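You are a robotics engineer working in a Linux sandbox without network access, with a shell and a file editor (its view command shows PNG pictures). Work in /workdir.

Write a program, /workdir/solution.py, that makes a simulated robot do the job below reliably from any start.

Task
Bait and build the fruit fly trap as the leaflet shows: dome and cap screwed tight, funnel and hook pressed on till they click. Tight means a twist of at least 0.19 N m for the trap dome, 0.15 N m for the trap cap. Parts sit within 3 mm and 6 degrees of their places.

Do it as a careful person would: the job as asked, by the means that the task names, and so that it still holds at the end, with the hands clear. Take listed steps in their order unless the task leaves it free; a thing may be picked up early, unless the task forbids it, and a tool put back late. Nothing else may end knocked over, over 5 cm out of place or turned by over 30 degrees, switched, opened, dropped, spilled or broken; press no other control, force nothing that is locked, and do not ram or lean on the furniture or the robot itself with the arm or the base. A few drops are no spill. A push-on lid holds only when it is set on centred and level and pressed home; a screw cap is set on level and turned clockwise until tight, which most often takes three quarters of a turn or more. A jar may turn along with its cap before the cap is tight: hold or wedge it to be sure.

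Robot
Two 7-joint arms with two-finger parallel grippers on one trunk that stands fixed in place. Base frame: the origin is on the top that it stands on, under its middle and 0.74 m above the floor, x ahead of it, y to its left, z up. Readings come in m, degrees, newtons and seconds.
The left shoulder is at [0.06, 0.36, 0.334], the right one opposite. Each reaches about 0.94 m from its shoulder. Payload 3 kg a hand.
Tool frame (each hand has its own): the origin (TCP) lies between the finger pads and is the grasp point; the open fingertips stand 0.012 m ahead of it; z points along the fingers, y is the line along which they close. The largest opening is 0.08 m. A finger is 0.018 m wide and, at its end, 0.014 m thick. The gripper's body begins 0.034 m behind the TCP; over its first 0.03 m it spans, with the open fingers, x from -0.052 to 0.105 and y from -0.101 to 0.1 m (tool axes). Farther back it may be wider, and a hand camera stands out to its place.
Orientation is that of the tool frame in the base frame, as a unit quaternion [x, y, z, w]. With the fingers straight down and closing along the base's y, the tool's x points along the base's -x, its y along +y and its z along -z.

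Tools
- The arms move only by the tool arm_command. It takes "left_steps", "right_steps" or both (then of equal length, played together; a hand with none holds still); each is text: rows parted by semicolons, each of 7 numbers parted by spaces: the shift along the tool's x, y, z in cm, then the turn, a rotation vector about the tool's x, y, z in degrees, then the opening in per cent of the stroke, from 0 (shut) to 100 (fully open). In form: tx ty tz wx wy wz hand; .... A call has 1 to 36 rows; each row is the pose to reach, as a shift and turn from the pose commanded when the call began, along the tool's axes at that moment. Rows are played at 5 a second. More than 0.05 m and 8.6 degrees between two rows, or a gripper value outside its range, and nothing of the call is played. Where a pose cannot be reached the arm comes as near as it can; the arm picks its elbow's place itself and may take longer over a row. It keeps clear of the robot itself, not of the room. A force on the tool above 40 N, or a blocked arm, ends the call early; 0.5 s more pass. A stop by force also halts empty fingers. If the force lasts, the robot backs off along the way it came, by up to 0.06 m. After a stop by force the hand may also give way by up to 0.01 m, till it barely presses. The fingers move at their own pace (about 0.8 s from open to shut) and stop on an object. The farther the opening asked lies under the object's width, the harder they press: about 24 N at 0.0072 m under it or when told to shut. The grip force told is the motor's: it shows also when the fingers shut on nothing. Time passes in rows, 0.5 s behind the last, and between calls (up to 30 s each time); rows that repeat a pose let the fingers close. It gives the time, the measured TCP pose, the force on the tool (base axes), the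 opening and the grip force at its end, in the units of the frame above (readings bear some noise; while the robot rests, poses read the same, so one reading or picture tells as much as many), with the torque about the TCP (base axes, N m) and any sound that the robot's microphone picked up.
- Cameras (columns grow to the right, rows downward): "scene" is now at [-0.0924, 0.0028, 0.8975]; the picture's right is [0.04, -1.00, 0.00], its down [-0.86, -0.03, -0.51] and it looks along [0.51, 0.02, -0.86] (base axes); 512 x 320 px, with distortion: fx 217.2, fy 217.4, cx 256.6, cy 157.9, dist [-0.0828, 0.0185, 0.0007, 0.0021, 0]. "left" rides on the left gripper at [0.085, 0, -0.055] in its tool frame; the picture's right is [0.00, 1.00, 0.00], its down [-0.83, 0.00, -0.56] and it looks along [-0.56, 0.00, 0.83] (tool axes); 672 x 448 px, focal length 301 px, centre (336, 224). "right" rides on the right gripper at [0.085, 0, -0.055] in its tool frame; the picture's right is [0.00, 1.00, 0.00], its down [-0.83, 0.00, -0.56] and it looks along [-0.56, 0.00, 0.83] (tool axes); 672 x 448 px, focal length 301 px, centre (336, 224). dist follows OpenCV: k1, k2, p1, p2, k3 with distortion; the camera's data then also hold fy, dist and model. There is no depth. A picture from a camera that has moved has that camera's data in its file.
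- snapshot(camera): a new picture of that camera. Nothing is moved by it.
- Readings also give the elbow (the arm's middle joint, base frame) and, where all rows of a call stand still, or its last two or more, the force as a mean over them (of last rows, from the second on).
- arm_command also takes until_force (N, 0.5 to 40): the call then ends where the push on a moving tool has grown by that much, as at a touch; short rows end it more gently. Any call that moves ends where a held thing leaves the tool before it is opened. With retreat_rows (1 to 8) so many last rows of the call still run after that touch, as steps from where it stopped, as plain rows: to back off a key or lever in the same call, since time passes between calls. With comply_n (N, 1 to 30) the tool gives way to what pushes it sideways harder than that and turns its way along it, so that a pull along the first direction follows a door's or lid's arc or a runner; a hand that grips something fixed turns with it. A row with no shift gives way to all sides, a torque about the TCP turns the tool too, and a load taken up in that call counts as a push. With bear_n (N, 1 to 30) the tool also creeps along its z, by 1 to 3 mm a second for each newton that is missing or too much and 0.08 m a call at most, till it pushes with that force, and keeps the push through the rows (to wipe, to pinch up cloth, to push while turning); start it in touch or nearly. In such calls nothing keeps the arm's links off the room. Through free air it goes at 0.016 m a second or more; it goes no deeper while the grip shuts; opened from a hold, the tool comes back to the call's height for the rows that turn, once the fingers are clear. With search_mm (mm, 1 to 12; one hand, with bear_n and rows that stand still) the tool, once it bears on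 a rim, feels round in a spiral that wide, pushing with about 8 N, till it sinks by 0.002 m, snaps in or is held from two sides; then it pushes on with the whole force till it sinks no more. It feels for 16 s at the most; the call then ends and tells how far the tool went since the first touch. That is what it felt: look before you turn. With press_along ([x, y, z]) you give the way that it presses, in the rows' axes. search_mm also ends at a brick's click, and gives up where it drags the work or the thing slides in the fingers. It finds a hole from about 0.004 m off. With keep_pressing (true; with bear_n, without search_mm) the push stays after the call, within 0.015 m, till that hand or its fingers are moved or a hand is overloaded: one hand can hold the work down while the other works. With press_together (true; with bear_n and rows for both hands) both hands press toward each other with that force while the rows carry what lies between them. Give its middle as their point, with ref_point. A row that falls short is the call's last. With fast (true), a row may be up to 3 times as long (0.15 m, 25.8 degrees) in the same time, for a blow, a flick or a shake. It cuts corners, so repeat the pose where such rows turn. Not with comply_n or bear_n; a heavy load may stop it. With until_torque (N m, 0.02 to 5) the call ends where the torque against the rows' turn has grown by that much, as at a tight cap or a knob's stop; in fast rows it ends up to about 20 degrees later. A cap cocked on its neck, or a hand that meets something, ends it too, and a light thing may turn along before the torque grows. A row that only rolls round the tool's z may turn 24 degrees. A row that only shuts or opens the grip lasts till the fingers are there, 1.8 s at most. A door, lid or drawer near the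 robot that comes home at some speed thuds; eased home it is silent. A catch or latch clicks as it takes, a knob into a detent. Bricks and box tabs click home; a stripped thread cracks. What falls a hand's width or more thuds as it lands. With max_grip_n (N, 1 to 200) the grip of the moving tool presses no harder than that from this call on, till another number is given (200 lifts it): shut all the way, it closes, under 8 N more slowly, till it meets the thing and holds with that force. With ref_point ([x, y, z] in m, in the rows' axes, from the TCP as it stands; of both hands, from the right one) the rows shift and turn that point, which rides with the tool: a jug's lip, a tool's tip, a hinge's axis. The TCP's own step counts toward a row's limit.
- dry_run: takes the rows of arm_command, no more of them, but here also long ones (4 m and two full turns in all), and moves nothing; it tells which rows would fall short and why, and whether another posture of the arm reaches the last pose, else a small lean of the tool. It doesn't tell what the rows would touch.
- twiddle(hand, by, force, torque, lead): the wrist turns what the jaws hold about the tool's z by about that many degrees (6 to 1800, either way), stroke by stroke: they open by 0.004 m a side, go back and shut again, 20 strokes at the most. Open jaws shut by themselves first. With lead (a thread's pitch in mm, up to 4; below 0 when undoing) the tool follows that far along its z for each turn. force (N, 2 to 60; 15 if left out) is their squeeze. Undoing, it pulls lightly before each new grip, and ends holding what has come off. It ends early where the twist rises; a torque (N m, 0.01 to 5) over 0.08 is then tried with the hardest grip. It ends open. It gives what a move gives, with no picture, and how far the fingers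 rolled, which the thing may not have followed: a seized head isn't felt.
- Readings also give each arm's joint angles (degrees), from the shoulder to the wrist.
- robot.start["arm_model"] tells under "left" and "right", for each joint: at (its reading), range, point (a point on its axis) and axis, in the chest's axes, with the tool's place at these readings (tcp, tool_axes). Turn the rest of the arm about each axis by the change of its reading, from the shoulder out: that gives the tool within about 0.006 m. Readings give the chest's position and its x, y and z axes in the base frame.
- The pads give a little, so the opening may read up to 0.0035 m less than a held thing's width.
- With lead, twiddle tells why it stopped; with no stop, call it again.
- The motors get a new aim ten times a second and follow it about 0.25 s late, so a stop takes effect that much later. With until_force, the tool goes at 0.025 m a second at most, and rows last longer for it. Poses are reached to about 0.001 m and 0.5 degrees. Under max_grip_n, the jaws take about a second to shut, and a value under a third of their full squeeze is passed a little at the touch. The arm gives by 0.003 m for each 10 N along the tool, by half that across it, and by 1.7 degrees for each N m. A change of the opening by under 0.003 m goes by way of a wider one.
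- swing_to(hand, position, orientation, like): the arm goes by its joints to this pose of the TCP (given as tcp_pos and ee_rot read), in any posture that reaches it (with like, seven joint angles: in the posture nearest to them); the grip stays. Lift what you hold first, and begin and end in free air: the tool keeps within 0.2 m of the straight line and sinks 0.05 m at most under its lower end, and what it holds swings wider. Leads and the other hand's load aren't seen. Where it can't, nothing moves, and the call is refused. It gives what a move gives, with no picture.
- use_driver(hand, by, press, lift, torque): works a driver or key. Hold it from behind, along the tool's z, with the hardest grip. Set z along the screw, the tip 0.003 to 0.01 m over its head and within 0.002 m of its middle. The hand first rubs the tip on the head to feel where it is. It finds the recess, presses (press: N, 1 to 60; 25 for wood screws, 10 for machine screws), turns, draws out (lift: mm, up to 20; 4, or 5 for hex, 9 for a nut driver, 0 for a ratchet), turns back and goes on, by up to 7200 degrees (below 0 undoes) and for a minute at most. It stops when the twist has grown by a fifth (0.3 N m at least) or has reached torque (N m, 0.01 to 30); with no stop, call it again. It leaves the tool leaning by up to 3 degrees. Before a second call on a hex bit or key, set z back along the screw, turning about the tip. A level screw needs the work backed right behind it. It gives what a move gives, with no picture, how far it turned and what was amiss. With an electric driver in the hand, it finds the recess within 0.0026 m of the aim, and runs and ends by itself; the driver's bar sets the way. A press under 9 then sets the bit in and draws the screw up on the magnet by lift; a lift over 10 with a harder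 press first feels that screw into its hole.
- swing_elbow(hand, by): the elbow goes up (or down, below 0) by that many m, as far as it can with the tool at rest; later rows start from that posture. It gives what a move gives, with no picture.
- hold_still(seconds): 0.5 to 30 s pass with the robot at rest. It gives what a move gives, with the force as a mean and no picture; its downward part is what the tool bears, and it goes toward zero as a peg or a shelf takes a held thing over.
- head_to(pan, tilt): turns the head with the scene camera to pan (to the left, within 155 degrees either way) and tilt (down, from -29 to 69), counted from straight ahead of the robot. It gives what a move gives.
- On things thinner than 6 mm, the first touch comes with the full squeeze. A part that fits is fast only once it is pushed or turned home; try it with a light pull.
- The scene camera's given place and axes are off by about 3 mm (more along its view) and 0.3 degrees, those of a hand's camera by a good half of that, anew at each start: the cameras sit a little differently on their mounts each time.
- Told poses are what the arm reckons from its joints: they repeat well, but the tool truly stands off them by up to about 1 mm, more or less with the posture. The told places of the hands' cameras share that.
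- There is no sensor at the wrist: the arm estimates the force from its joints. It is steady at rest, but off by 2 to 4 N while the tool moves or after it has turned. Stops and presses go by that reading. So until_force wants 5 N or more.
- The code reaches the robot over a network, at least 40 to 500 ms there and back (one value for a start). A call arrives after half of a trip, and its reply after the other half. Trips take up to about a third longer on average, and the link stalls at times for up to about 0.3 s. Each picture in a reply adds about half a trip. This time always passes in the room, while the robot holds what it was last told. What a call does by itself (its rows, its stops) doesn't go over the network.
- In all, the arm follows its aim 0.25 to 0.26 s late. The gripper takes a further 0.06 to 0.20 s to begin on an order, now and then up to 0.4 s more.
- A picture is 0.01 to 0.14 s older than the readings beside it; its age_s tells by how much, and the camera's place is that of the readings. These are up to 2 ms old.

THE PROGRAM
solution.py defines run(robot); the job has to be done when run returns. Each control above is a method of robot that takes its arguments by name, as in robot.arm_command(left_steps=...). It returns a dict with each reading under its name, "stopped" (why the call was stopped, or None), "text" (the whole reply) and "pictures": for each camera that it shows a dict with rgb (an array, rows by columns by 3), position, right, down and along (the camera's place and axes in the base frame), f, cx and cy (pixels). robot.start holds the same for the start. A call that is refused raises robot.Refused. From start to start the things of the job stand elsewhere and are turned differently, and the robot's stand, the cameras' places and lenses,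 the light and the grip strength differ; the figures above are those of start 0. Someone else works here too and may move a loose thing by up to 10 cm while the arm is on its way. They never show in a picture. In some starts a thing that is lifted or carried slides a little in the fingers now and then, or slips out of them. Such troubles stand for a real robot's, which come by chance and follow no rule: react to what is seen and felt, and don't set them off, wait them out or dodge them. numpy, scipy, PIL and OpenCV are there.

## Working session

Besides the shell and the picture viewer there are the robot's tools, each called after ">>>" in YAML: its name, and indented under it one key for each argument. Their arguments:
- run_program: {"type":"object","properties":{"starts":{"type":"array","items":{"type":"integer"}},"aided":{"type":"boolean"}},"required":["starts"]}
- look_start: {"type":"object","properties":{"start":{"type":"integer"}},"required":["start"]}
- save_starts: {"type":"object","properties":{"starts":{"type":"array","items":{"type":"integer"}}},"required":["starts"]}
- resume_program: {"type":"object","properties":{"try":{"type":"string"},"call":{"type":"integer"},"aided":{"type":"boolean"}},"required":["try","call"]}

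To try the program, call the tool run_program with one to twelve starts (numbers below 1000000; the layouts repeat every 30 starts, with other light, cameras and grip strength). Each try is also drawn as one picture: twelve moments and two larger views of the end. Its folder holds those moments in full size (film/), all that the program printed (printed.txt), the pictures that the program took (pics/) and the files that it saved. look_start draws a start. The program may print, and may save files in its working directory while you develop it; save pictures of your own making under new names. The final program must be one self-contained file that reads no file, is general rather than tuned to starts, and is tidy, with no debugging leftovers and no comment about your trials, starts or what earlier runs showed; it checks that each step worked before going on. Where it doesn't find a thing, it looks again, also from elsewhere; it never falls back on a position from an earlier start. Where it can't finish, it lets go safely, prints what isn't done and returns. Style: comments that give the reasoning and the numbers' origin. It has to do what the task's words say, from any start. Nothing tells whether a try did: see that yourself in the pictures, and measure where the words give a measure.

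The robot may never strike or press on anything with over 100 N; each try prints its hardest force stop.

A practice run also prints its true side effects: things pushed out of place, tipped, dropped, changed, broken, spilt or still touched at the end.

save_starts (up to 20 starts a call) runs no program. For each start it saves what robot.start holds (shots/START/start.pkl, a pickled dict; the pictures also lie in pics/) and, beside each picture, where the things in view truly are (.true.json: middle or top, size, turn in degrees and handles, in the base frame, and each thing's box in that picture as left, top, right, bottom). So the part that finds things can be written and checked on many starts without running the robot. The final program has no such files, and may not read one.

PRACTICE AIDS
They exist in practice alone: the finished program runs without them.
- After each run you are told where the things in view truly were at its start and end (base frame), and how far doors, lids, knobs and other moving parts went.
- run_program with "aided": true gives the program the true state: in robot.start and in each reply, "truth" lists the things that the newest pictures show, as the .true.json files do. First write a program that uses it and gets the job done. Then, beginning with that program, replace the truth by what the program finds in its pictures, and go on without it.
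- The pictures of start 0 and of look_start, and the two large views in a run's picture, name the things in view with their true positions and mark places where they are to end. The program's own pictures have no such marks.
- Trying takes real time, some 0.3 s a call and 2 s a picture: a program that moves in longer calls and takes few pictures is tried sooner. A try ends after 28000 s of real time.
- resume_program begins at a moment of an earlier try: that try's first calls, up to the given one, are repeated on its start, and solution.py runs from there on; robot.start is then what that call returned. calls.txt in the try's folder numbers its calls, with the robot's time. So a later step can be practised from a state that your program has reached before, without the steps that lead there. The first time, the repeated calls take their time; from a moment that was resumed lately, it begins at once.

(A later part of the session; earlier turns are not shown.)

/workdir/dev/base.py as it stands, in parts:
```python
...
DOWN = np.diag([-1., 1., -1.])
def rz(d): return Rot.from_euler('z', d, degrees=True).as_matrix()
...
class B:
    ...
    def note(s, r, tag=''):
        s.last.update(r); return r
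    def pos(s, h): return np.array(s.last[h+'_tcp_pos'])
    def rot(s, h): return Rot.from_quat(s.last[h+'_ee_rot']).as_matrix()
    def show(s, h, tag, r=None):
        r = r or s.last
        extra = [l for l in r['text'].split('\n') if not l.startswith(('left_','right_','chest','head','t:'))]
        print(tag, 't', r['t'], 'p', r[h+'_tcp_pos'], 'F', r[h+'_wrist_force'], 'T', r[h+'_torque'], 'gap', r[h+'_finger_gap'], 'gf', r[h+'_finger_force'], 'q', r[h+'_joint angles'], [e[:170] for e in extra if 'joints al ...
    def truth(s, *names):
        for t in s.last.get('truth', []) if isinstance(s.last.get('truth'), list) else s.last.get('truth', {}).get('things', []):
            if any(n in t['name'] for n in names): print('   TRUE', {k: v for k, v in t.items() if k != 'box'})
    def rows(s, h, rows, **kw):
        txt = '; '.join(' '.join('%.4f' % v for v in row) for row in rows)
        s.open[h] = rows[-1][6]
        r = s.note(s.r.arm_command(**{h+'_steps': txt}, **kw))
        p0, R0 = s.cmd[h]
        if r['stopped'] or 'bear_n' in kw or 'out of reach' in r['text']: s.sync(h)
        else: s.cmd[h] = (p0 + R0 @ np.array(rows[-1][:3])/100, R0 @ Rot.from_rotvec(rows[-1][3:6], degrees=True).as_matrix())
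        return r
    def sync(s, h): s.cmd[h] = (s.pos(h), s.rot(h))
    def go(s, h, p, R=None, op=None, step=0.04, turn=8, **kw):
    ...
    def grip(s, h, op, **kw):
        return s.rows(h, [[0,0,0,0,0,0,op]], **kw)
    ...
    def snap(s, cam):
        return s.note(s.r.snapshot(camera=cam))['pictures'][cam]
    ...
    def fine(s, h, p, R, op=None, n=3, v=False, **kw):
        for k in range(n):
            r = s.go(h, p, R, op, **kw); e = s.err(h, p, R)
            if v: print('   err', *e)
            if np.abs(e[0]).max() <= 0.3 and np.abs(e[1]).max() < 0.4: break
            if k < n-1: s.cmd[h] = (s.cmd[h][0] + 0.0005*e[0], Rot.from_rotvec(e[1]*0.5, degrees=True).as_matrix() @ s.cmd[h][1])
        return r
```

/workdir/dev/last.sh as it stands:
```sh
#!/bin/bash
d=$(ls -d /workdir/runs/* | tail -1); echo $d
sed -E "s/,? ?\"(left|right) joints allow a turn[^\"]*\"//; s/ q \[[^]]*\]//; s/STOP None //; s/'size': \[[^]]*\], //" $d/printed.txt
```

```bash
cd /workdir && dev/last.sh | cut -c1-300 | grep -v -E '^(left_|right_|chest)'
```

```text
/workdir/runs/006_start0
over t 36.3 p [0.4117, 0.2005, 0.1007] F [-1.0, -0.7, 1.3] T [0.19, -0.31, -0.06] gap 0.0395 gf 0.0 []
   err [0.  0.  0.3] [ 0.1  -0.17 -0.13]
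at t 37.6 p [0.4115, 0.2, 0.0308] F [-0.9, -1.6, 2.6] T [0.06, -0.36, 0.02] gap 0.0395 gf 0.0 []
grip t 39.6 p [0.4115, 0.2, 0.0308] F [-2.1, -2.0, 1.7] T [0.22, -0.36, 0.02] gap 0.0171 gf 11.8 []
   TRUE {'name': 'yeast tablet', 'centre': [0.405, 0.2, 0.017], 'yaw': -90.0, 'tilt': 0, 'foot_top_z': [0.008, 0.026]}
lift t 40.6 p [0.4119, 0.2003, 0.1004] F [0.1, -0.2, -0.5] T [-0.02, 0.03, -0.13] gap 0.0171 gf 11.1 []
   err [-0.4 -0.5  0.2] [ 0.1  -0.28 -0.13]
   err [-0.1  0.1  0.2] [ 0.1  -0.28 -0.13]
over t 43.0 p [0.3149, 0.0401, 0.1002] F [-0.1, 0.7, 0.2] T [-0.03, -0.01, -0.04] gap 0.0171 gf 11.4 []
   TRUE {'name': 'yeast tablet', 'centre': [0.308, 0.04, 0.086], 'yaw': -79.0, 'tilt': 0, 'foot_top_z': [0.077, 0.095]}
   TRUE {'name': 'trap bowl', 'centre': [0.344, 0.04, 0.033], 'yaw': -90.0, 'tilt': 0, 'foot_top_z': [0.008, 0.058]}
   err [ 0.2  0.4 -0.4] [ 0.1  -0.28 -0.13]
   err [0.3 0.3 0.5] [-0.02  0.3  -0.11]
   err [0.2 0.4 0.4] [-0.02  0.3  -0.11]
near t 46.5 p [0.3152, 0.0404, 0.0504] F [-1.5, -0.9, -1.1] T [0.04, -0.21, -0.05] gap 0.0171 gf 11.6 []
in t 48.3 p [0.3147, 0.0396, 0.0386] F [-1.1, -0.7, 1.4] T [0.1, -0.24, -0.02] gap 0.0171 gf 11.4 []
   TRUE {'name': 'yeast tablet', 'centre': [0.308, 0.04, 0.024], 'yaw': -79.0, 'tilt': 1, 'foot_top_z': [0.015, 0.034]}
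   TRUE {'name': 'trap bowl', 'centre': [0.344, 0.04, 0.033], 'yaw': -90.0, 'tilt': 0, 'foot_top_z': [0.008, 0.058]}
open t 49.6 p [0.3147, 0.0395, 0.0386] F [-0.7, -1.5, 1.9] T [0.13, -0.2, -0.09] gap 0.0205 gf 0.1 []
   TRUE {'name': 'yeast tablet', 'centre': [0.308, 0.039, 0.021], 'yaw': -79.0, 'tilt': 0, 'foot_top_z': [0.012, 0.03]}
   TRUE {'name': 'trap bowl', 'centre': [0.344, 0.04, 0.033], 'yaw': -90.0, 'tilt': 0, 'foot_top_z': [0.008, 0.058]}
   TRUE {'name': 'trap bowl', 'centre': [0.344, 0.04, 0.033], 'yaw': -90.0, 'tilt': 0, 'foot_top_z': [0.008, 0.058]}
   TRUE {'name': 'trap bowl', 'centre': [0.344, 0.04, 0.033], 'yaw': -90.0, 'tilt': 0, 'foot_top_z': [0.008, 0.058]}
   TRUE {'name': 'trap bowl', 'centre': [0.344, 0.04, 0.033], 'yaw': -90.0, 'tilt': 0, 'foot_top_z': [0.008, 0.058]}
   TRUE {'name': 'trap bowl', 'centre': [0.344, 0.04, 0.033], 'yaw': -90.0, 'tilt': 0, 'foot_top_z': [0.008, 0.058]}
   TRUE {'name': 'trap bowl', 'centre': [0.344, 0.04, 0.033], 'yaw': -90.0, 'tilt': 0, 'foot_top_z': [0.008, 0.058]}
   TRUE {'name': 'trap bowl', 'centre': [0.344, 0.04, 0.033], 'yaw': -90.0, 'tilt': 0, 'foot_top_z': [0.008, 0.058]}
up t 55.5 p [0.3295, 0.0403, 0.1099] F [-0.9, -2.7, 0.0] T [0.24, -0.19, -0.08] gap 0.0205 gf 0.1 []
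   TRUE {'name': 'yeast tablet', 'centre': [0.308, 0.039, 0.021], 'yaw': -79.0, 'tilt': 0, 'foot_top_z': [0.012, 0.03]}
   TRUE {'name': 'trap bowl', 'centre': [0.344, 0.04, 0.033], 'yaw': -90.0, 'tilt': 0, 'foot_top_z': [0.008, 0.058]}
   err [-0.8 -0.3  0.2] [0.   0.11 0.  ]
   err [ 0.1 -0.1  0. ] [-0.11  0.    0.11]
at t 61.2 p [0.3851, 0.3299, 0.087] F [-0.6, -0.6, 0.6] T [-0.03, -0.19, -0.18] gap 0.0638 gf 0.1 []
grip t 63.0 p [0.3852, 0.33, 0.087] F [-0.6, -0.5, 1.6] T [0.06, -0.26, -0.02] gap 0.0376 gf 23.9 []
   TRUE {'name': 'trap dome', 'centre': [0.384, 0.33, 0.125], 'yaw': -90.0, 'tilt': 0, 'foot_top_z': [0.08, 0.169]}
   err [ 0.2  0.3 -0.3] [0.11 0.   0.11]
   TRUE {'name': 'trap dome', 'centre': [0.345, 0.04, 0.124], 'yaw': -90.0, 'tilt': 0, 'foot_top_z': [0.08, 0.169]}
   TRUE {'name': 'trap bowl', 'centre': [0.344, 0.04, 0.033], 'yaw': -90.0, 'tilt': 0, 'foot_top_z': [0.008, 0.058]}
   err [ 0.   0.2 -0.4] [ 0.01 -0.16 -0.34]
   err [-0.3  0.3  0.3] [ 0.01 -0.16  0.3 ]
near t 70.5 p [0.3447, 0.0403, 0.1453] F [-1.9, -3.6, 2.9] T [0.32, -0.16, -0.16] gap 0.0376 gf 24.1 []
   TRUE {'name': 'trap dome', 'centre': [0.344, 0.04, 0.11], 'yaw': 10.0, 'tilt': 0, 'foot_top_z': [0.066, 0.154]}
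   TRUE {'name': 'trap bowl', 'centre': [0.344, 0.04, 0.033], 'yaw': -90.0, 'tilt': 0, 'foot_top_z': [0.008, 0.058]}
touch t 72.8 p [0.3451, 0.04, 0.1326] F [0.1, 0.9, -0.5] T [-0.07, 0.0, 0.03] gap 0.0376 gf 24.5 ["stopped in row 8 (left hand): the force on the tool changed by as much as was asked; the commanded pose now lies on the row's line, as far along as the tool got"]
   TRUE {'name': 'trap dome', 'centre': [0.344, 0.04, 0.097], 'yaw': 10.0, 'tilt': 0, 'foot_top_z': [0.053, 0.141]}
   TRUE {'name': 'trap bowl', 'centre': [0.344, 0.04, 0.033], 'yaw': -90.0, 'tilt': 0, 'foot_top_z': [0.008, 0.058]}
turn t 74.1 p [0.3451, 0.04, 0.1322] F [-2.7, 2.2, 3.2] T [-0.08, -0.11, 0.05] gap 0.0376 gf 24.0 []
   TRUE {'name': 'trap dome', 'centre': [0.345, 0.04, 0.097], 'yaw': -20.0, 'tilt': 0, 'foot_top_z': [0.053, 0.141]}
turn t 75.3 p [0.345, 0.04, 0.1318] F [-1.2, 3.7, 4.6] T [-0.23, -0.01, -0.03] gap 0.0376 gf 24.1 []
   TRUE {'name': 'trap dome', 'centre': [0.345, 0.04, 0.097], 'yaw': -50.0, 'tilt': 0, 'foot_top_z': [0.053, 0.141]}
turn t 76.5 p [0.3454, 0.04, 0.1315] F [-2.1, 4.0, 4.0] T [-0.31, 0.0, 0.24] gap 0.0376 gf 23.8 []
   TRUE {'name': 'trap dome', 'centre': [0.345, 0.04, 0.096], 'yaw': -80.0, 'tilt': 0, 'foot_top_z': [0.052, 0.14]}
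turn t 77.7 p [0.3455, 0.04, 0.1312] F [-0.2, 4.8, 2.9] T [-0.33, 0.13, 0.18] gap 0.0376 gf 24.0 []
   TRUE {'name': 'trap dome', 'centre': [0.345, 0.04, 0.096], 'yaw': -110.0, 'tilt': 0, 'foot_top_z': [0.052, 0.14]}
turn t 78.9 p [0.3457, 0.0398, 0.1309] F [0.7, 8.4, 2.8] T [-0.73, 0.23, 0.18] gap 0.0376 gf 23.6 []
   TRUE {'name': 'trap dome', 'centre': [0.345, 0.04, 0.096], 'yaw': -140.0, 'tilt': 0, 'foot_top_z': [0.052, 0.14]}
turn t 80.1 p [0.3457, 0.0398, 0.1304] F [0.6, 8.5, 3.4] T [-0.52, -0.03, 0.11] gap 0.0376 gf 23.4 []
   TRUE {'name': 'trap dome', 'centre': [0.345, 0.04, 0.095], 'yaw': -170.0, 'tilt': 0, 'foot_top_z': [0.051, 0.139]}
turn t 81.2 p [0.3459, 0.0396, 0.1301] F [-1.8, 8.7, 7.2] T [-0.64, 0.04, 0.22] gap 0.0376 gf 24.1 []
   TRUE {'name': 'trap dome', 'centre': [0.345, 0.04, 0.095], 'yaw': 160.0, 'tilt': 0, 'foot_top_z': [0.051, 0.139]}
turn t 82.4 p [0.3458, 0.0397, 0.1296] F [2.6, 9.2, 4.4] T [-0.74, 0.15, 0.19] gap 0.0376 gf 23.9 []
   TRUE {'name': 'trap dome', 'centre': [0.345, 0.04, 0.095], 'yaw': 130.0, 'tilt': 0, 'foot_top_z': [0.051, 0.139]}
turn t 83.9 p [0.3458, 0.0397, 0.1294] F [1.5, 7.8, -4.0] T [-0.84, -0.12, 0.24] gap 0.0376 gf 24.2 ['stopped in row 3 (left hand): the torque grew by the amount asked; the commanded pose is now the measured one']
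   TRUE {'name': 'trap dome', 'centre': [0.345, 0.04, 0.094], 'yaw': 101.0, 'tilt': 0, 'foot_top_z': [0.05, 0.138]}
t: 83.9
left joints allow a turn about the tool's z of: [80.0, -280.0]
head pan, tilt: [2.3, 59.1]
stopped in row 3 (left hand): the torque grew by the amount asked; the commanded pose is now the measured one
```

```bash
cd /workdir && cat > dev/e6.py <<'EOF'
def run(robot):
    b = B(robot); h='left'
    def yaw(): 
        R=b.rot(h); return np.degrees(np.arctan2(-R[1,0],-R[0,0]))
    for k in range(30):
        r = b.rows(h, [[0,0,0.002,0,0,2,0]]*4); b.show(h, 'turn %.1f'%yaw()); b.truth('dome')
        if r['stopped'] or 'crack' in r['text']: break
EOF
cat dev/base.py dev/e6.py > solution.py
```

```text
(no output)
```

>>> resume_program:
  try: "006_start0"
  call: 78
  aided: true

```text
start 0: the program ran to its end; ended at 125 s after 30 calls; force stops 0; side effects: trap dome is still touched; picture: runs/007_start0/film.png
truly, at the start (base frame, m): lure basket middle [0.305, -0.11, 0.033], turned -90.0 degrees; lure stick middle [0.405, -0.11, 0.031], turned -90.0 degrees; entry funnel middle [0.305, 0.2, 0.026], turned -90.0 degrees; trap dome middle [0.385, 0.33, 0.052], turned -90.0 degrees; trap cap middle [0.325, -0.21, 0.027], turned -90.0 degrees; hanging hook middle [0.425, -0.23, 0.051], turned -90.0 degrees; fly trap leaflet middle [0.645, 0.033, 0.133], turned -90.0 degrees; orange t-shirt middle [0.643, 0.674, 0.05], its own corners (two of the hem, then the upper outer ends) [[0.74, 0.632, 0.006], [0.709, 0.65, 0.005], [0.74, 0.714, 0.034], [0.739, 0.7, 0.008]], the middle of its top edge [0.587, 0.695, 0.085], 12% lying open; laundry tub middle [0.639, 0.68, 0.04], turned -90.0 degrees; trap bowl middle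 [0.345, 0.04, 0.033], turned -90.0 degrees; folded orange t-shirt middle [0.343, 0.658, 0.029], turned -89.0 degrees
truly, at the end (base frame, m): yeast tablet middle [0.308, 0.041, 0.021], turned -90.0 degrees; lure basket middle [0.305, -0.11, 0.033], turned -90.0 degrees; lure stick middle [0.405, -0.11, 0.031], turned -90.0 degrees; entry funnel middle [0.345, 0.04, 0.044], turned -80.0 degrees; trap dome middle [0.345, 0.04, 0.094], turned 100.0 degrees; trap cap middle [0.325, -0.21, 0.027], turned -90.0 degrees; hanging hook middle [0.425, -0.23, 0.051], turned -90.0 degrees; trap bowl middle [0.345, 0.04, 0.033], turned -91.0 degrees; fly trap board middle [0.345, 0.04, 0.01], turned -90.0 degrees; fly trap leaflet middle [0.645, 0.033, 0.133], turned -90.0 degrees
], 'yaw': 100.0, 'tilt': 0, 'foot_top_z': [0.05, 0.138]}
turn 148.6 t 115.7 p [0.3457, 0.0402, 0.1302] F [4.0, 5.4, -1.8] T [-0.87, 0.17, 0.48] gap 0.0369 gf 24.5 q [-72.4, -5.4, 122.4, 150.9, 10.6, 26.7, -170.8] []
   TRUE {'name': 'trap dome', 'centre': [0.344, 0.041, 0.095], 'size': [0.112, 0.112, 0.088], 'yaw': 100.0, 'tilt': 0, 'foot_top_z': [0.05, 0.139]}
turn 146.4 t 117.1 p [0.3458, 0.0402, 0.1302] F [3.4, 8.2, -2.9] T [-0.97, 0.06, 0.33] gap 0.0369 gf 23.7 q [-72.6, -5.4, 122.5, 150.8, 10.5, 26.8, -172.9] []
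   TRUE {'name': 'trap dome', 'centre': [0.345, 0.041, 0.095], 'size': [0.112, 0.112, 0.088], 'yaw': 100.0, 'tilt': 0, 'foot_top_z': [0.05, 0.139]}
turn 144.9 t 118.5 p [0.3458, 0.0401, 0.1301] F [1.3, 6.4, -4.1] T [-0.8, -0.15, 0.61] gap 0.0365 gf 24.3 q [-72.8, -5.5, 122.7, 150.7, 10.7, 26.9, -174.7] []
   TRUE {'name': 'trap dome', 'centre': [0.345, 0.04, 0.094], 'size': [0.112, 0.112, 0.088], 'yaw': 100.0, 'tilt': 0, 'foot_top_z': [0.05, 0.139]}
turn 142.7 t 119.8 p [0.3461, 0.04, 0.1301] F [2.9, 6.1, -2.2] T [-0.75, -0.05, 0.92] gap 0.0369 gf 23.7 q [-72.9, -5.5, 122.8, 150.8, 10.5, 26.6, -176.6] []
   TRUE {'name': 'trap dome', 'centre': [0.345, 0.04, 0.094], 'size': [0.112, 0.112, 0.088], 'yaw': 100.0, 'tilt': 0, 'foot_top_z': [0.05, 0.139]}
turn 140.6 t 121.2 p [0.3463, 0.0398, 0.13] F [2.8, 5.0, -4.2] T [-0.72, 0.15, 0.8] gap 0.0369 gf 23.7 q [-73.1, -5.6, 123.1, 150.7, 10.6, 26.8, -178.8] []
   TRUE {'name': 'trap dome', 'centre': [0.345, 0.04, 0.094], 'size': [0.112, 0.112, 0.088], 'yaw': 100.0, 'tilt': 0, 'foot_top_z': [0.05, 0.138]}
turn 138.4 t 122.6 p [0.3463, 0.0397, 0.1301] F [2.0, 6.2, -3.7] T [-0.75, 0.0, 0.77] gap 0.0372 gf 24.0 q [-73.3, -5.6, 123.2, 150.7, 10.5, 26.8, -180.9] []
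   TRUE {'name': 'trap dome', 'centre': [0.345, 0.04, 0.094], 'size': [0.112, 0.112, 0.088], 'yaw': 100.0, 'tilt': 0, 'foot_top_z': [0.05, 0.139]}
turn 136.6 t 124.0 p [0.3462, 0.0397, 0.13] F [2.6, 5.5, -3.0] T [-0.63, 0.08, 0.69] gap 0.0376 gf 23.8 q [-73.5, -5.6, 123.4, 150.6, 10.5, 26.9, -182.7] []
   TRUE {'name': 'trap dome', 'centre': [0.345, 0.04, 0.094], 'size': [0.112, 0.112, 0.088], 'yaw': 100.0, 'tilt': 0, 'foot_top_z': [0.05, 0.138]}
turn 134.5 t 125.4 p [0.3464, 0.0395, 0.1299] F [4.9, 5.5, -2.6] T [-0.74, 0.24, 0.64] gap 0.0376 gf 23.6 q [-73.6, -5.6, 123.6, 150.6, 10.5, 26.9, -184.9] []
   TRUE {'name': 'trap dome', 'centre': [0.345, 0.04, 0.094], 'size': [0.112, 0.112, 0.088], 'yaw': 100.0, 'tilt': 0, 'foot_top_z': [0.05, 0.138]}
```

```bash
cd /workdir && tail -3 runs/006_start0/calls.txt; dev/last.sh | cut -c1-300 | sed -E "s/gap.*gf [0-9.]*//; s/TRUE.*centre'://" | paste - - 
```

```text
76 81.2 s arm_command
77 82.4 s arm_command
78 83.9 s arm_command
/workdir/runs/007_start0	turn -167.0 t 85.0 p [0.3456, 0.04, 0.1295] F [2.1, 6.6, -3.3] T [-0.83, -0.07, 0.46]  []
    [0.345, 0.04, 0.094], 'yaw': 103.0, 'tilt': 0, 'foot_top_z': [0.05, 0.138]}	turn -168.7 t 86.4 p [0.3456, 0.04, 0.1295] F [2.4, 7.8, -3.1] T [-0.99, 0.1, 0.68]  []
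    [0.345, 0.04, 0.094], 'yaw': 101.0, 'tilt': 0, 'foot_top_z': [0.05, 0.138]}	turn -170.6 t 87.8 p [0.3457, 0.04, 0.1295] F [3.8, 7.7, -2.5] T [-0.86, 0.27, 0.6]  []
    [0.345, 0.04, 0.094], 'yaw': 100.0, 'tilt': 0, 'foot_top_z': [0.05, 0.138]}	turn -172.8 t 89.2 p [0.3461, 0.0401, 0.1295] F [1.6, 8.3, -1.6] T [-0.86, 0.09, 0.76]  []
    [0.345, 0.04, 0.094], 'yaw': 100.0, 'tilt': 0, 'foot_top_z': [0.05, 0.138]}	turn -175.1 t 90.5 p [0.3466, 0.0401, 0.1295] F [6.3, 4.9, -1.8] T [-0.57, 0.29, 0.45]  []
    [0.345, 0.04, 0.094], 'yaw': 100.0, 'tilt': 0, 'foot_top_z': [0.05, 0.138]}	turn -177.1 t 91.9 p [0.3459, 0.0399, 0.1298] F [4.3, 7.4, -2.0] T [-0.93, 0.17, 0.62]  []
    [0.345, 0.04, 0.095], 'yaw': 100.0, 'tilt': 0, 'foot_top_z': [0.05, 0.139]}	turn -179.2 t 93.3 p [0.3461, 0.0399, 0.1298] F [3.1, 5.6, -3.0] T [-0.91, 0.05, 0.5]  []
    [0.345, 0.04, 0.094], 'yaw': 100.0, 'tilt': 0, 'foot_top_z': [0.05, 0.139]}	turn 178.3 t 94.7 p [0.3458, 0.0399, 0.1297] F [2.3, 7.7, -5.5] T [-0.95, 0.19, 0.45]  []
    [0.345, 0.04, 0.094], 'yaw': 100.0, 'tilt': 0, 'foot_top_z': [0.05, 0.138]}	turn 176.7 t 96.1 p [0.3459, 0.0399, 0.1298] F [2.9, 8.4, -6.3] T [-0.88, 0.15, 0.4]  []
    [0.345, 0.04, 0.094], 'yaw': 100.0, 'tilt': 0, 'foot_top_z': [0.05, 0.138]}	turn 175.0 t 97.5 p [0.3463, 0.0398, 0.1297] F [2.9, 3.8, -4.1] T [-0.62, 0.05, 0.61]  []
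    [0.345, 0.04, 0.094], 'yaw': 100.0, 'tilt': 0, 'foot_top_z': [0.05, 0.138]}	turn 173.5 t 98.9 p [0.346, 0.0398, 0.1298] F [2.5, 5.4, -4.2] T [-0.62, -0.02, 1.05]  []
    [0.345, 0.04, 0.094], 'yaw': 100.0, 'tilt': 0, 'foot_top_z': [0.05, 0.139]}	turn 171.4 t 100.2 p [0.346, 0.0398, 0.1297] F [2.1, 6.7, -3.1] T [-0.63, 0.15, 0.82]  []
    [0.345, 0.04, 0.094], 'yaw': 100.0, 'tilt': 0, 'foot_top_z': [0.05, 0.138]}	turn 169.1 t 101.6 p [0.3461, 0.0397, 0.1298] F [5.3, 7.4, -4.5] T [-0.83, 0.05, 0.74]  []
    [0.345, 0.04, 0.094], 'yaw': 100.0, 'tilt': 0, 'foot_top_z': [0.05, 0.139]}	turn 167.3 t 103.0 p [0.346, 0.0398, 0.1298] F [2.4, 9.3, -3.8] T [-0.89, 0.14, 0.8]  []
    [0.345, 0.04, 0.094], 'yaw': 100.0, 'tilt': 0, 'foot_top_z': [0.05, 0.138]}	turn 164.9 t 104.4 p [0.3464, 0.0398, 0.1298] F [3.6, 6.9, -3.1] T [-0.91, 0.04, 0.75]  []
    [0.345, 0.04, 0.094], 'yaw': 100.0, 'tilt': 0, 'foot_top_z': [0.05, 0.138]}	turn 163.0 t 105.8 p [0.3459, 0.0398, 0.1298] F [3.0, 6.8, -3.2] T [-0.81, 0.25, 0.79]  []
    [0.345, 0.04, 0.094], 'yaw': 100.0, 'tilt': 0, 'foot_top_z': [0.05, 0.138]}	turn 160.8 t 107.4 p [0.346, 0.0398, 0.1298] F [2.5, 6.7, -3.8] T [-0.93, -0.03, 0.53]  []
    [0.345, 0.04, 0.094], 'yaw': 100.0, 'tilt': 0, 'foot_top_z': [0.05, 0.138]}	turn 158.7 t 108.7 p [0.3464, 0.0397, 0.1298] F [5.2, 5.0, -3.1] T [-0.74, 0.3, 0.74]  []
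    [0.345, 0.04, 0.094], 'yaw': 100.0, 'tilt': 0, 'foot_top_z': [0.05, 0.138]}	turn 156.6 t 110.1 p [0.3458, 0.0397, 0.1299] F [4.7, 6.7, -3.1] T [-0.85, 0.25, 0.68]  []
    [0.345, 0.04, 0.094], 'yaw': 100.0, 'tilt': 0, 'foot_top_z': [0.05, 0.139]}	turn 154.6 t 111.5 p [0.3461, 0.0396, 0.1298] F [4.8, 8.0, -3.2] T [-0.94, 0.11, 0.55]  []
    [0.345, 0.04, 0.094], 'yaw': 100.0, 'tilt': 0, 'foot_top_z': [0.05, 0.138]}	turn 152.3 t 112.9 p [0.3461, 0.0396, 0.1298] F [2.9, 4.7, -2.8] T [-0.63, 0.01, 0.49]  []
    [0.345, 0.04, 0.094], 'yaw': 100.0, 'tilt': 0, 'foot_top_z': [0.05, 0.138]}	turn 150.7 t 114.3 p [0.3464, 0.0394, 0.1298] F [3.2, 6.1, -3.7] T [-0.82, -0.14, 0.51]  []
    [0.345, 0.04, 0.094], 'yaw': 100.0, 'tilt': 0, 'foot_top_z': [0.05, 0.138]}	turn 148.6 t 115.7 p [0.3457, 0.0402, 0.1302] F [4.0, 5.4, -1.8] T [-0.87, 0.17, 0.48]  []
    [0.344, 0.041, 0.095], 'yaw': 100.0, 'tilt': 0, 'foot_top_z': [0.05, 0.139]}	turn 146.4 t 117.1 p [0.3458, 0.0402, 0.1302] F [3.4, 8.2, -2.9] T [-0.97, 0.06, 0.33]  []
    [0.345, 0.041, 0.095], 'yaw': 100.0, 'tilt': 0, 'foot_top_z': [0.05, 0.139]}	turn 144.9 t 118.5 p [0.3458, 0.0401, 0.1301] F [1.3, 6.4, -4.1] T [-0.8, -0.15, 0.61]  []
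    [0.345, 0.04, 0.094], 'yaw': 100.0, 'tilt': 0, 'foot_top_z': [0.05, 0.139]}	turn 142.7 t 119.8 p [0.3461, 0.04, 0.1301] F [2.9, 6.1, -2.2] T [-0.75, -0.05, 0.92]  []
    [0.345, 0.04, 0.094], 'yaw': 100.0, 'tilt': 0, 'foot_top_z': [0.05, 0.139]}	turn 140.6 t 121.2 p [0.3463, 0.0398, 0.13] F [2.8, 5.0, -4.2] T [-0.72, 0.15, 0.8]  []
    [0.345, 0.04, 0.094], 'yaw': 100.0, 'tilt': 0, 'foot_top_z': [0.05, 0.138]}	turn 138.4 t 122.6 p [0.3463, 0.0397, 0.1301] F [2.0, 6.2, -3.7] T [-0.75, 0.0, 0.77]  []
    [0.345, 0.04, 0.094], 'yaw': 100.0, 'tilt': 0, 'foot_top_z': [0.05, 0.139]}	turn 136.6 t 124.0 p [0.3462, 0.0397, 0.13] F [2.6, 5.5, -3.0] T [-0.63, 0.08, 0.69]  []
    [0.345, 0.04, 0.094], 'yaw': 100.0, 'tilt': 0, 'foot_top_z': [0.05, 0.138]}	turn 134.5 t 125.4 p [0.3464, 0.0395, 0.1299] F [4.9, 5.5, -2.6] T [-0.74, 0.24, 0.64]  []
    [0.345, 0.04, 0.094], 'yaw': 100.0, 'tilt': 0, 'foot_top_z': [0.05, 0.138]}	
```

```bash
cd /workdir && cat > dev/e7.py <<'EOF'
def run(robot):
    b = B(robot); h='left'
    def sv(n): pickle.dump(b.snap(h), open(n+'.pkl','wb'))
    b.grip(h, 80); b.go(h, [0.345, 0.04, 0.2]); b.go(h, [0.42, 0.33, 0.28], DOWN)
    h='right'
    b.go(h, [0.345, 0.04, 0.2], DOWN); sv('dome')
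    def pick(n, x, y, z, R=DOWN, op=80):
        b.go(h, [x, y, 0.22], R, op); b.go(h, [x, y, z+0.03], R); b.fine(h, [x, y, z], R, step=0.01); b.grip(h, 0); b.show(h, 'grip '+n); b.snap(h); b.truth(n)
        b.go(h, [x, y, z+0.03], R, step=0.01); b.go(h, [x, y, z+0.18], R); b.fine(h, [0.345, 0.04, z+0.18], R); sv(n+'_held'); b.truth(n, 'dome')
    def rel(n, op=80):
        b.grip(h, op); p=b.pos(h); b.go(h, [0.345, 0.04, p[2]+0.05], step=0.02); sv(n+'_after'); b.truth(n, 'dome')
    pick('basket', 0.305, -0.11, 0.061)
    b.fine(h, [0.345, 0.04, 0.197], DOWN); sv('basket_near')
    b.go(h, [0.345, 0.04, 0.145], DOWN, step=0.002, until_force=7); b.show(h, 'touch'); b.truth('basket')
    rel('basket')
    pick('stick', 0.405, -0.11, 0.056)
    b.fine(h, [0.345, 0.04, 0.206], DOWN); sv('stick_near')
    b.go(h, [0.345, 0.04, 0.158], DOWN, step=0.002, until_force=7); b.show(h, 'touch'); b.truth('stick')
    b.rows(h, [[0,0,-0.15,0,0,0,0]])
    rel('stick')
    R = rz(100) @ DOWN
    pick('cap', 0.325, -0.21, 0.028)
    b.fine(h, [0.345, 0.04, 0.178], DOWN); sv('cap_near')
    b.fine(h, [0.345, 0.04, 0.178], R); print(b.last['text'].split('\n')[-4:])
    b.go(h, [0.345, 0.04, 0.14], R, step=0.002, until_force=7); b.show(h, 'touch'); b.truth('cap')
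    for k in range(10):
        r = b.rows(h, [[0,0,0,0,0,10*j,0] for j in (1,2,3)], bear_n=6, until_torque=0.35); b.show(h, 'turn'); b.truth('cap')
        if r['stopped'] or r["right joints allow a turn about the tool's z of"][0] < 40: break
EOF
cat dev/base.py dev/e7.py > solution.py
```

```text
(no output)
```

>>> resume_program:
  try: "007_start0"
  call: 81
  aided: true

```text
start 0: the program ran to its end; ended at 174 s after 69 calls; force stops 0; side effects: trap cap is still touched; picture: runs/008_start0/film.png
truly, at the start (base frame, m): lure basket middle [0.305, -0.11, 0.033], turned -90.0 degrees; lure stick middle [0.405, -0.11, 0.031], turned -90.0 degrees; entry funnel middle [0.305, 0.2, 0.026], turned -90.0 degrees; trap dome middle [0.385, 0.33, 0.052], turned -90.0 degrees; trap cap middle [0.325, -0.21, 0.027], turned -90.0 degrees; hanging hook middle [0.425, -0.23, 0.051], turned -90.0 degrees; fly trap leaflet middle [0.645, 0.033, 0.133], turned -90.0 degrees; orange t-shirt middle [0.643, 0.674, 0.05], its own corners (two of the hem, then the upper outer ends) [[0.74, 0.632, 0.006], [0.709, 0.65, 0.005], [0.74, 0.714, 0.034], [0.739, 0.7, 0.008]], the middle of its top edge [0.587, 0.695, 0.085], 12% lying open; laundry tub middle [0.639, 0.68, 0.04], turned -90.0 degrees; trap bowl middle [0.345, 0.04, 0.033], turned -90.0 degrees; folded orange t-shirt middle [0.343, 0.658, 0.029], turned -89.0 degrees
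truly, at the end (base frame, m): yeast tablet middle [0.308, 0.04, 0.021], turned -90.0 degrees; lure basket middle [0.345, 0.04, 0.125], turned -89.0 degrees; lure stick middle [0.345, 0.041, 0.127], turned -108.0 degrees; entry funnel middle [0.345, 0.04, 0.044], turned -80.0 degrees; trap dome middle [0.345, 0.04, 0.094], turned 100.0 degrees; trap cap middle [0.345, 0.039, 0.15], turned -140.0 degrees; hanging hook middle [0.425, -0.23, 0.051], turned -90.0 degrees; trap bowl middle [0.345, 0.04, 0.033], turned -91.0 degrees; fly trap board middle [0.345, 0.04, 0.01], turned -90.0 degrees; fly trap leaflet middle [0.645, 0.033, 0.133], turned -90.0 degrees; folded orange t-shirt middle [0.343, 0.658, 0.029], turned -89.0 degrees; folded orange t-shirt middle [0.337, 0.663, 0.01], turned -91.0 degrees
.0, 'tilt': 0, 'foot_top_z': [0.008, 0.046]}
   TRUE {'name': 'trap dome', 'centre': [0.345, 0.04, 0.094], 'size': [0.112, 0.112, 0.088], 'yaw': 100.0, 'tilt': 0, 'foot_top_z': [0.05, 0.138]}
   TRUE {'name': 'trap cap', 'centre': [0.346, 0.04, 0.206], 'size': [0.045, 0.045, 0.038], 'yaw': -90.0, 'tilt': 0, 'foot_top_z': [0.187, 0.226]}
["right joints allow a turn about the tool's z of: [160.0, -200.0]", 'chest position: [0.0002, -0.0, 0.3342]', 'chest axes: [[1.0, 0.0, 0.0], [0.0, 1.0, 0.0], [0.0, 0.0, 1.0]]', 'head pan, tilt: [2.3, 59.1]']
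touch t 167.9 p [0.345, 0.0396, 0.1527] F [0.0, 1.1, -0.8] T [-0.1, -0.01, -0.02] gap 0.0445 gf 23.8 q [-2.2, 13.6, 55.1, 138.9, -19.6, 34.3, -31.9] ["stopped in row 15 (right hand): the force on the tool changed by as much as was asked; the commanded pose now lies on the row's line, as far along as the tool got"]
   TRUE {'name': 'trap cap', 'centre': [0.344, 0.041, 0.152], 'size': [0.045, 0.045, 0.038], 'yaw': 10.0, 'tilt': 1, 'foot_top_z': [0.132, 0.171]}
turn t 169.2 p [0.3457, 0.0399, 0.1526] F [-1.3, -2.5, 5.3] T [-0.07, -0.09, -0.09] gap 0.0445 gf 23.7 q [3.7, 12.0, 49.4, 139.0, -16.3, 33.7, -4.3] []
   TRUE {'name': 'trap cap', 'centre': [0.346, 0.041, 0.151], 'size': [0.045, 0.045, 0.038], 'yaw': -20.0, 'tilt': 1, 'foot_top_z': [0.132, 0.171]}
turn t 170.4 p [0.3453, 0.0401, 0.1523] F [-0.6, -3.0, 6.5] T [0.11, -0.32, 0.02] gap 0.0445 gf 24.3 q [9.3, 10.9, 44.1, 139.1, -14.3, 33.3, 24.6] []
   TRUE {'name': 'trap cap', 'centre': [0.346, 0.041, 0.151], 'size': [0.045, 0.045, 0.038], 'yaw': -50.0, 'tilt': 1, 'foot_top_z': [0.132, 0.17]}
turn t 171.7 p [0.3453, 0.0401, 0.152] F [-2.6, -2.1, 6.8] T [-0.21, -0.47, -0.11] gap 0.0445 gf 24.1 q [14.0, 10.3, 39.5, 138.9, -12.2, 33.7, 53.2] []
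   TRUE {'name': 'trap cap', 'centre': [0.346, 0.041, 0.151], 'size': [0.045, 0.045, 0.038], 'yaw': -80.0, 'tilt': 0, 'foot_top_z': [0.131, 0.17]}
turn t 172.9 p [0.3445, 0.0401, 0.1513] F [-2.9, 0.5, 6.1] T [-0.2, -0.55, 0.04] gap 0.0445 gf 24.2 q [18.4, 9.7, 35.3, 139.2, -10.6, 33.2, 82.1] []
   TRUE {'name': 'trap cap', 'centre': [0.345, 0.04, 0.15], 'size': [0.045, 0.045, 0.038], 'yaw': -110.0, 'tilt': 0, 'foot_top_z': [0.131, 0.169]}
turn t 174.1 p [0.345, 0.0402, 0.1512] F [-2.1, 1.6, 6.0] T [-0.1, -0.66, -0.24] gap 0.0445 gf 23.8 q [22.3, 9.3, 31.5, 139.1, -9.0, 33.1, 110.9] []
   TRUE {'name': 'trap cap', 'centre': [0.345, 0.039, 0.15], 'size': [0.045, 0.045, 0.038], 'yaw': -140.0, 'tilt': 0, 'foot_top_z': [0.131, 0.169]}
```

```bash
cd /workdir && dev/last.sh | cut -c1-230; grep -o 'q \[[^]]*\]' $(ls -d runs/* | tail -1)/printed.txt | tr '\n' ' '
```

```text
/workdir/runs/008_start0
grip basket t 104.5 p [0.3049, -0.1098, 0.0617] F [-0.9, -0.9, 2.3] T [0.05, 0.03, -0.06] gap 0.0289 gf 24.2 []
   TRUE {'name': 'lure basket', 'centre': [0.305, -0.11, 0.033], 'yaw': -90.0, 'tilt': 1, 'foot_top_z': [0.008, 0.058]}
   TRUE {'name': 'lure basket', 'centre': [0.344, 0.04, 0.213], 'yaw': -90.0, 'tilt': 1, 'foot_top_z': [0.187, 0.238]}
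   TRUE {'name': 'trap dome', 'centre': [0.345, 0.04, 0.094], 'yaw': 100.0, 'tilt': 0, 'foot_top_z': [0.05, 0.138]}
touch t 117.2 p [0.3447, 0.0399, 0.1538] F [-1.0, -0.7, -1.4] T [-0.03, 0.0, -0.01] gap 0.0289 gf 24.1 ["stopped in row 26 (right hand): the force on the tool changed by as much as was asked; the commanded pose now lies on the row
   TRUE {'name': 'lure basket', 'centre': [0.345, 0.04, 0.125], 'yaw': -90.0, 'tilt': 0, 'foot_top_z': [0.1, 0.15]}
   TRUE {'name': 'lure basket', 'centre': [0.345, 0.04, 0.125], 'yaw': -90.0, 'tilt': 0, 'foot_top_z': [0.1, 0.15]}
   TRUE {'name': 'trap dome', 'centre': [0.345, 0.04, 0.094], 'yaw': 100.0, 'tilt': 0, 'foot_top_z': [0.05, 0.138]}
grip stick t 126.8 p [0.4051, -0.1099, 0.0562] F [0.0, -0.4, -0.2] T [0.11, 0.06, -0.06] gap 0.0198 gf 23.9 []
   TRUE {'name': 'lure stick', 'centre': [0.405, -0.11, 0.031], 'yaw': -90.0, 'tilt': 0, 'foot_top_z': [0.008, 0.053]}
   TRUE {'name': 'lure stick', 'centre': [0.345, 0.04, 0.21], 'yaw': -109.0, 'tilt': 0, 'foot_top_z': [0.187, 0.232]}
   TRUE {'name': 'trap dome', 'centre': [0.345, 0.04, 0.094], 'yaw': 100.0, 'tilt': 0, 'foot_top_z': [0.05, 0.138]}
touch t 138.5 p [0.3458, 0.0405, 0.1628] F [-0.5, -2.0, 1.9] T [0.13, -0.07, 0.02] gap 0.0198 gf 23.5 ["stopped in row 24 (right hand): the force on the tool changed by as much as was asked; the commanded pose now lies on the row'
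   TRUE {'name': 'lure stick', 'centre': [0.346, 0.04, 0.137], 'yaw': -109.0, 'tilt': 0, 'foot_top_z': [0.114, 0.159]}
   TRUE {'name': 'lure stick', 'centre': [0.347, 0.04, 0.127], 'yaw': -109.0, 'tilt': 0, 'foot_top_z': [0.104, 0.149]}
   TRUE {'name': 'trap dome', 'centre': [0.345, 0.04, 0.094], 'yaw': 100.0, 'tilt': 0, 'foot_top_z': [0.05, 0.138]}
grip cap t 150.4 p [0.3249, -0.2103, 0.0283] F [0.0, -1.0, -0.2] T [0.03, 0.11, -0.08] gap 0.0445 gf 24.2 []
   TRUE {'name': 'trap cap', 'centre': [0.326, -0.21, 0.027], 'yaw': -90.0, 'tilt': 0, 'foot_top_z': [0.008, 0.046]}
   TRUE {'name': 'trap dome', 'centre': [0.345, 0.04, 0.094], 'yaw': 100.0, 'tilt': 0, 'foot_top_z': [0.05, 0.138]}
   TRUE {'name': 'trap cap', 'centre': [0.346, 0.04, 0.206], 'yaw': -90.0, 'tilt': 0, 'foot_top_z': [0.187, 0.226]}
[, 'chest position: [0.0002, -0.0, 0.3342]', 'chest axes: [[1.0, 0.0, 0.0], [0.0, 1.0, 0.0], [0.0, 0.0, 1.0]]', 'head pan, tilt: [2.3, 59.1]']
touch t 167.9 p [0.345, 0.0396, 0.1527] F [0.0, 1.1, -0.8] T [-0.1, -0.01, -0.02] gap 0.0445 gf 23.8 ["stopped in row 15 (right hand): the force on the tool changed by as much as was asked; the commanded pose now lies on the row's
   TRUE {'name': 'trap cap', 'centre': [0.344, 0.041, 0.152], 'yaw': 10.0, 'tilt': 1, 'foot_top_z': [0.132, 0.171]}
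turn t 169.2 p [0.3457, 0.0399, 0.1526] F [-1.3, -2.5, 5.3] T [-0.07, -0.09, -0.09] gap 0.0445 gf 23.7 []
   TRUE {'name': 'trap cap', 'centre': [0.346, 0.041, 0.151], 'yaw': -20.0, 'tilt': 1, 'foot_top_z': [0.132, 0.171]}
turn t 170.4 p [0.3453, 0.0401, 0.1523] F [-0.6, -3.0, 6.5] T [0.11, -0.32, 0.02] gap 0.0445 gf 24.3 []
   TRUE {'name': 'trap cap', 'centre': [0.346, 0.041, 0.151], 'yaw': -50.0, 'tilt': 1, 'foot_top_z': [0.132, 0.17]}
turn t 171.7 p [0.3453, 0.0401, 0.152] F [-2.6, -2.1, 6.8] T [-0.21, -0.47, -0.11] gap 0.0445 gf 24.1 []
   TRUE {'name': 'trap cap', 'centre': [0.346, 0.041, 0.151], 'yaw': -80.0, 'tilt': 0, 'foot_top_z': [0.131, 0.17]}
turn t 172.9 p [0.3445, 0.0401, 0.1513] F [-2.9, 0.5, 6.1] T [-0.2, -0.55, 0.04] gap 0.0445 gf 24.2 []
   TRUE {'name': 'trap cap', 'centre': [0.345, 0.04, 0.15], 'yaw': -110.0, 'tilt': 0, 'foot_top_z': [0.131, 0.169]}
turn t 174.1 p [0.345, 0.0402, 0.1512] F [-2.1, 1.6, 6.0] T [-0.1, -0.66, -0.24] gap 0.0445 gf 23.8 []
   TRUE {'name': 'trap cap', 'centre': [0.345, 0.039, 0.15], 'yaw': -140.0, 'tilt': 0, 'foot_top_z': [0.131, 0.169]}
q [20.2, 8.5, 20.4, 163.3, -19.5, 9.2, 59.6] q [18.9, 9.3, 34.9, 139.0, -9.6, 33.7, 61.5] q [14.4, 16.8, 17.5, 149.6, -19.8, 15.1, 50.4] q [17.0, 8.1, 36.8, 138.7, -8.6, 35.0, 60.6] q [25.2, 13.8, -4.7, 167.8, -33.5, -1.9, 54.2] q [-2.2, 13.6, 55.1, 138.9, -19.6, 34.3, -31.9] q [3.7, 12.0, 49.4, 139.0, -16.3, 33.7, -4.3] q [9.3, 10.9, 44.1, 139.1, -14.3, 33.3, 24.6] q [14.0, 10.3, 39.5, 138.9, -12.2, 33.7, 53.2] q [18.4, 9.7, 35.3, 139.2, -10.6, 33.2, 82.1] q [22.3, 9.3, 31.5, 139.1, -9.0, 33.1, 110.9] 
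```

```bash
cd /workdir && tail -1 runs/008_start0/calls.txt; cat > dev/e8.py <<'EOF'
def run(robot):
    b = B(robot); h='right'
    def sv(n, c='right'): pickle.dump(b.snap(c), open(n+'.pkl','wb'))
    r = b.note(robot.twiddle(hand=h, by=300, force=15, torque=0.3, lead=3.5)); b.sync(h); print(r['text'].split('head pan')[1]); b.show(h, 'tw'); sv('x'); b.truth('cap')
    b.grip(h, 0)
    for k in range(10):
        r = b.rows(h, [[0,0,0.002,0,0,2,0]]*3); b.show(h, 'nudge'); b.truth('cap')
        if r['stopped'] or 'crack' in r['text']: break
    b.grip(h, 80); b.go(h, [0.345, 0.04, 0.22]); b.go(h, [0.345, 0.04, 0.22], DOWN); sv('cap_after')
    R = rz(90) @ DOWN
    b.go(h, [0.425, -0.23, 0.22], R, 50); b.go(h, [0.425, -0.23, 0.13], R, 50); sv('hook_over')
    b.fine(h, [0.425, -0.23, 0.091], R, step=0.01); b.grip(h, 0); b.show(h, 'grip'); sv('hook_grip'); b.truth('hook')
    b.go(h, [0.425, -0.23, 0.12], R, step=0.01); b.go(h, [0.425, -0.23, 0.27], R); b.fine(h, [0.345, 0.04, 0.27], R); sv('hook_held'); b.truth('hook', 'cap')
    b.fine(h, [0.345, 0.04, 0.253], R); sv('hook_near'); b.truth('hook', 'cap'); sv('hook_scene', 'scene')
    for k in range(16):
        r = b.rows(h, [[0,0,0.15,0,0,0,0]]); b.show(h, 'push'); b.truth('hook')
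        if r['right_wrist_force'][2] > 18 or r['stopped']: break
    sv('hook_in')
    b.rows(h, [[0,0,-0.4,0,0,0,0]]); b.grip(h, 50); b.go(h, [0.345, 0.04, 0.3]); b.go(h, [0.345, 0.04, 0.3], DOWN); sv('hook_after'); b.truth('hook', 'cap')
EOF
cat dev/base.py dev/e8.py > solution.py
```

```text
150 174.1 s arm_command
```

>>> resume_program:
  try: "008_start0"
  call: 150
  aided: true

```text
start 0: the program ran to its end; ended at 256 s after 58 calls; force stops 0; side effects: none; picture: runs/009_start0/film.png
truly, at the start (base frame, m): lure basket middle [0.305, -0.11, 0.033], turned -90.0 degrees; lure stick middle [0.405, -0.11, 0.031], turned -90.0 degrees; entry funnel middle [0.305, 0.2, 0.026], turned -90.0 degrees; trap dome middle [0.385, 0.33, 0.052], turned -90.0 degrees; trap cap middle [0.325, -0.21, 0.027], turned -90.0 degrees; hanging hook middle [0.425, -0.23, 0.051], turned -90.0 degrees; fly trap leaflet middle [0.645, 0.033, 0.133], turned -90.0 degrees; orange t-shirt middle [0.643, 0.674, 0.05], its own corners (two of the hem, then the upper outer ends) [[0.74, 0.632, 0.006], [0.709, 0.65, 0.005], [0.74, 0.714, 0.034], [0.739, 0.7, 0.008]], the middle of its top edge [0.587, 0.695, 0.085], 12% lying open; laundry tub middle [0.639, 0.68, 0.04], turned -90.0 degrees; trap bowl middle [0.345, 0.04, 0.033], turned -90.0 degrees; folded orange t-shirt middle [0.343, 0.658, 0.029], turned -89.0 degrees
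truly, at the end (base frame, m): yeast tablet middle [0.308, 0.04, 0.021], turned -90.0 degrees; lure basket middle [0.345, 0.04, 0.125], turned -88.0 degrees; lure stick middle [0.345, 0.041, 0.127], turned -104.0 degrees; entry funnel middle [0.345, 0.039, 0.044], turned -80.0 degrees; trap dome middle [0.345, 0.039, 0.094], turned 100.0 degrees; trap cap middle [0.345, 0.039, 0.147], turned -72.0 degrees; hanging hook middle [0.345, 0.039, 0.197], turned -90.0 degrees; trap bowl middle [0.345, 0.039, 0.033], turned -90.0 degrees; fly trap board middle [0.345, 0.04, 0.01], turned -90.0 degrees; fly trap leaflet middle [0.645, 0.033, 0.133], turned -90.0 degrees; folded orange t-shirt middle [0.343, 0.658, 0.029], turned -89.0 degrees; folded orange t-shirt middle [0.337, 0.663, 0.01], turned -91.0 degrees
 'size': [0.041, 0.014, 0.083], 'yaw': -90.0, 'tilt': 0, 'foot_top_z': [0.158, 0.241]}
push t 244.8 p [0.3455, 0.0398, 0.2385] F [0.9, -1.2, 2.1] T [-0.05, 0.17, 0.04] gap 0.0049 gf 23.9 q [32.4, -2.4, 22.0, 136.2, 1.4, 46.2, -36.3] []
   TRUE {'name': 'hanging hook', 'centre': [0.345, 0.04, 0.198], 'size': [0.041, 0.014, 0.083], 'yaw': -90.0, 'tilt': 0, 'foot_top_z': [0.156, 0.24]}
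push t 245.5 p [0.3456, 0.0393, 0.2376] F [0.4, -1.6, 3.4] T [-0.08, 0.18, 0.02] gap 0.0049 gf 24.2 q [32.4, -2.3, 22.0, 136.3, 1.4, 46.0, -36.3] ['heard: snap']
   TRUE {'name': 'hanging hook', 'centre': [0.345, 0.04, 0.197], 'size': [0.041, 0.014, 0.083], 'yaw': -90.0, 'tilt': 0, 'foot_top_z': [0.155, 0.239]}
push t 246.4 p [0.3458, 0.0401, 0.2377] F [0.0, -3.4, 5.4] T [-0.07, 0.13, 0.03] gap 0.0049 gf 24.3 q [32.4, -2.2, 22.0, 136.1, 1.3, 46.2, -36.1] []
   TRUE {'name': 'hanging hook', 'centre': [0.345, 0.04, 0.197], 'size': [0.041, 0.014, 0.083], 'yaw': -90.0, 'tilt': 0, 'foot_top_z': [0.156, 0.239]}
push t 247.2 p [0.3454, 0.0398, 0.2376] F [1.1, -4.0, 8.9] T [-0.06, 0.19, 0.05] gap 0.0049 gf 23.9 q [32.4, -2.3, 22.0, 136.3, 1.3, 46.0, -36.1] []
   TRUE {'name': 'hanging hook', 'centre': [0.345, 0.04, 0.197], 'size': [0.041, 0.014, 0.083], 'yaw': -90.0, 'tilt': 0, 'foot_top_z': [0.155, 0.239]}
push t 248.0 p [0.3459, 0.0398, 0.2376] F [-0.3, -4.4, 11.2] T [-0.02, 0.21, 0.03] gap 0.0049 gf 24.6 q [32.4, -2.3, 22.0, 136.3, 1.3, 45.9, -36.2] []
   TRUE {'name': 'hanging hook', 'centre': [0.345, 0.04, 0.197], 'size': [0.041, 0.014, 0.083], 'yaw': -90.0, 'tilt': 0, 'foot_top_z': [0.155, 0.239]}
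push t 248.8 p [0.3457, 0.0399, 0.2375] F [0.1, -5.6, 15.0] T [0.01, 0.18, 0.02] gap 0.0049 gf 24.3 q [32.4, -2.3, 22.0, 136.4, 1.3, 45.8, -36.1] []
   TRUE {'name': 'hanging hook', 'centre': [0.345, 0.04, 0.197], 'size': [0.041, 0.014, 0.083], 'yaw': -90.0, 'tilt': 0, 'foot_top_z': [0.155, 0.239]}
push t 249.6 p [0.3457, 0.04, 0.2375] F [-0.3, -6.4, 17.3] T [0.05, 0.15, 0.03] gap 0.0049 gf 24.4 q [32.4, -2.4, 22.0, 136.4, 1.3, 45.7, -36.1] []
   TRUE {'name': 'hanging hook', 'centre': [0.345, 0.04, 0.197], 'size': [0.041, 0.014, 0.083], 'yaw': -90.0, 'tilt': 0, 'foot_top_z': [0.155, 0.239]}
   TRUE {'name': 'trap cap', 'centre': [0.345, 0.039, 0.147], 'size': [0.045, 0.045, 0.038], 'yaw': -72.0, 'tilt': 0, 'foot_top_z': [0.128, 0.166]}
   TRUE {'name': 'hanging hook', 'centre': [0.345, 0.039, 0.197], 'size': [0.041, 0.014, 0.083], 'yaw': -90.0, 'tilt': 0, 'foot_top_z': [0.156, 0.239]}
```

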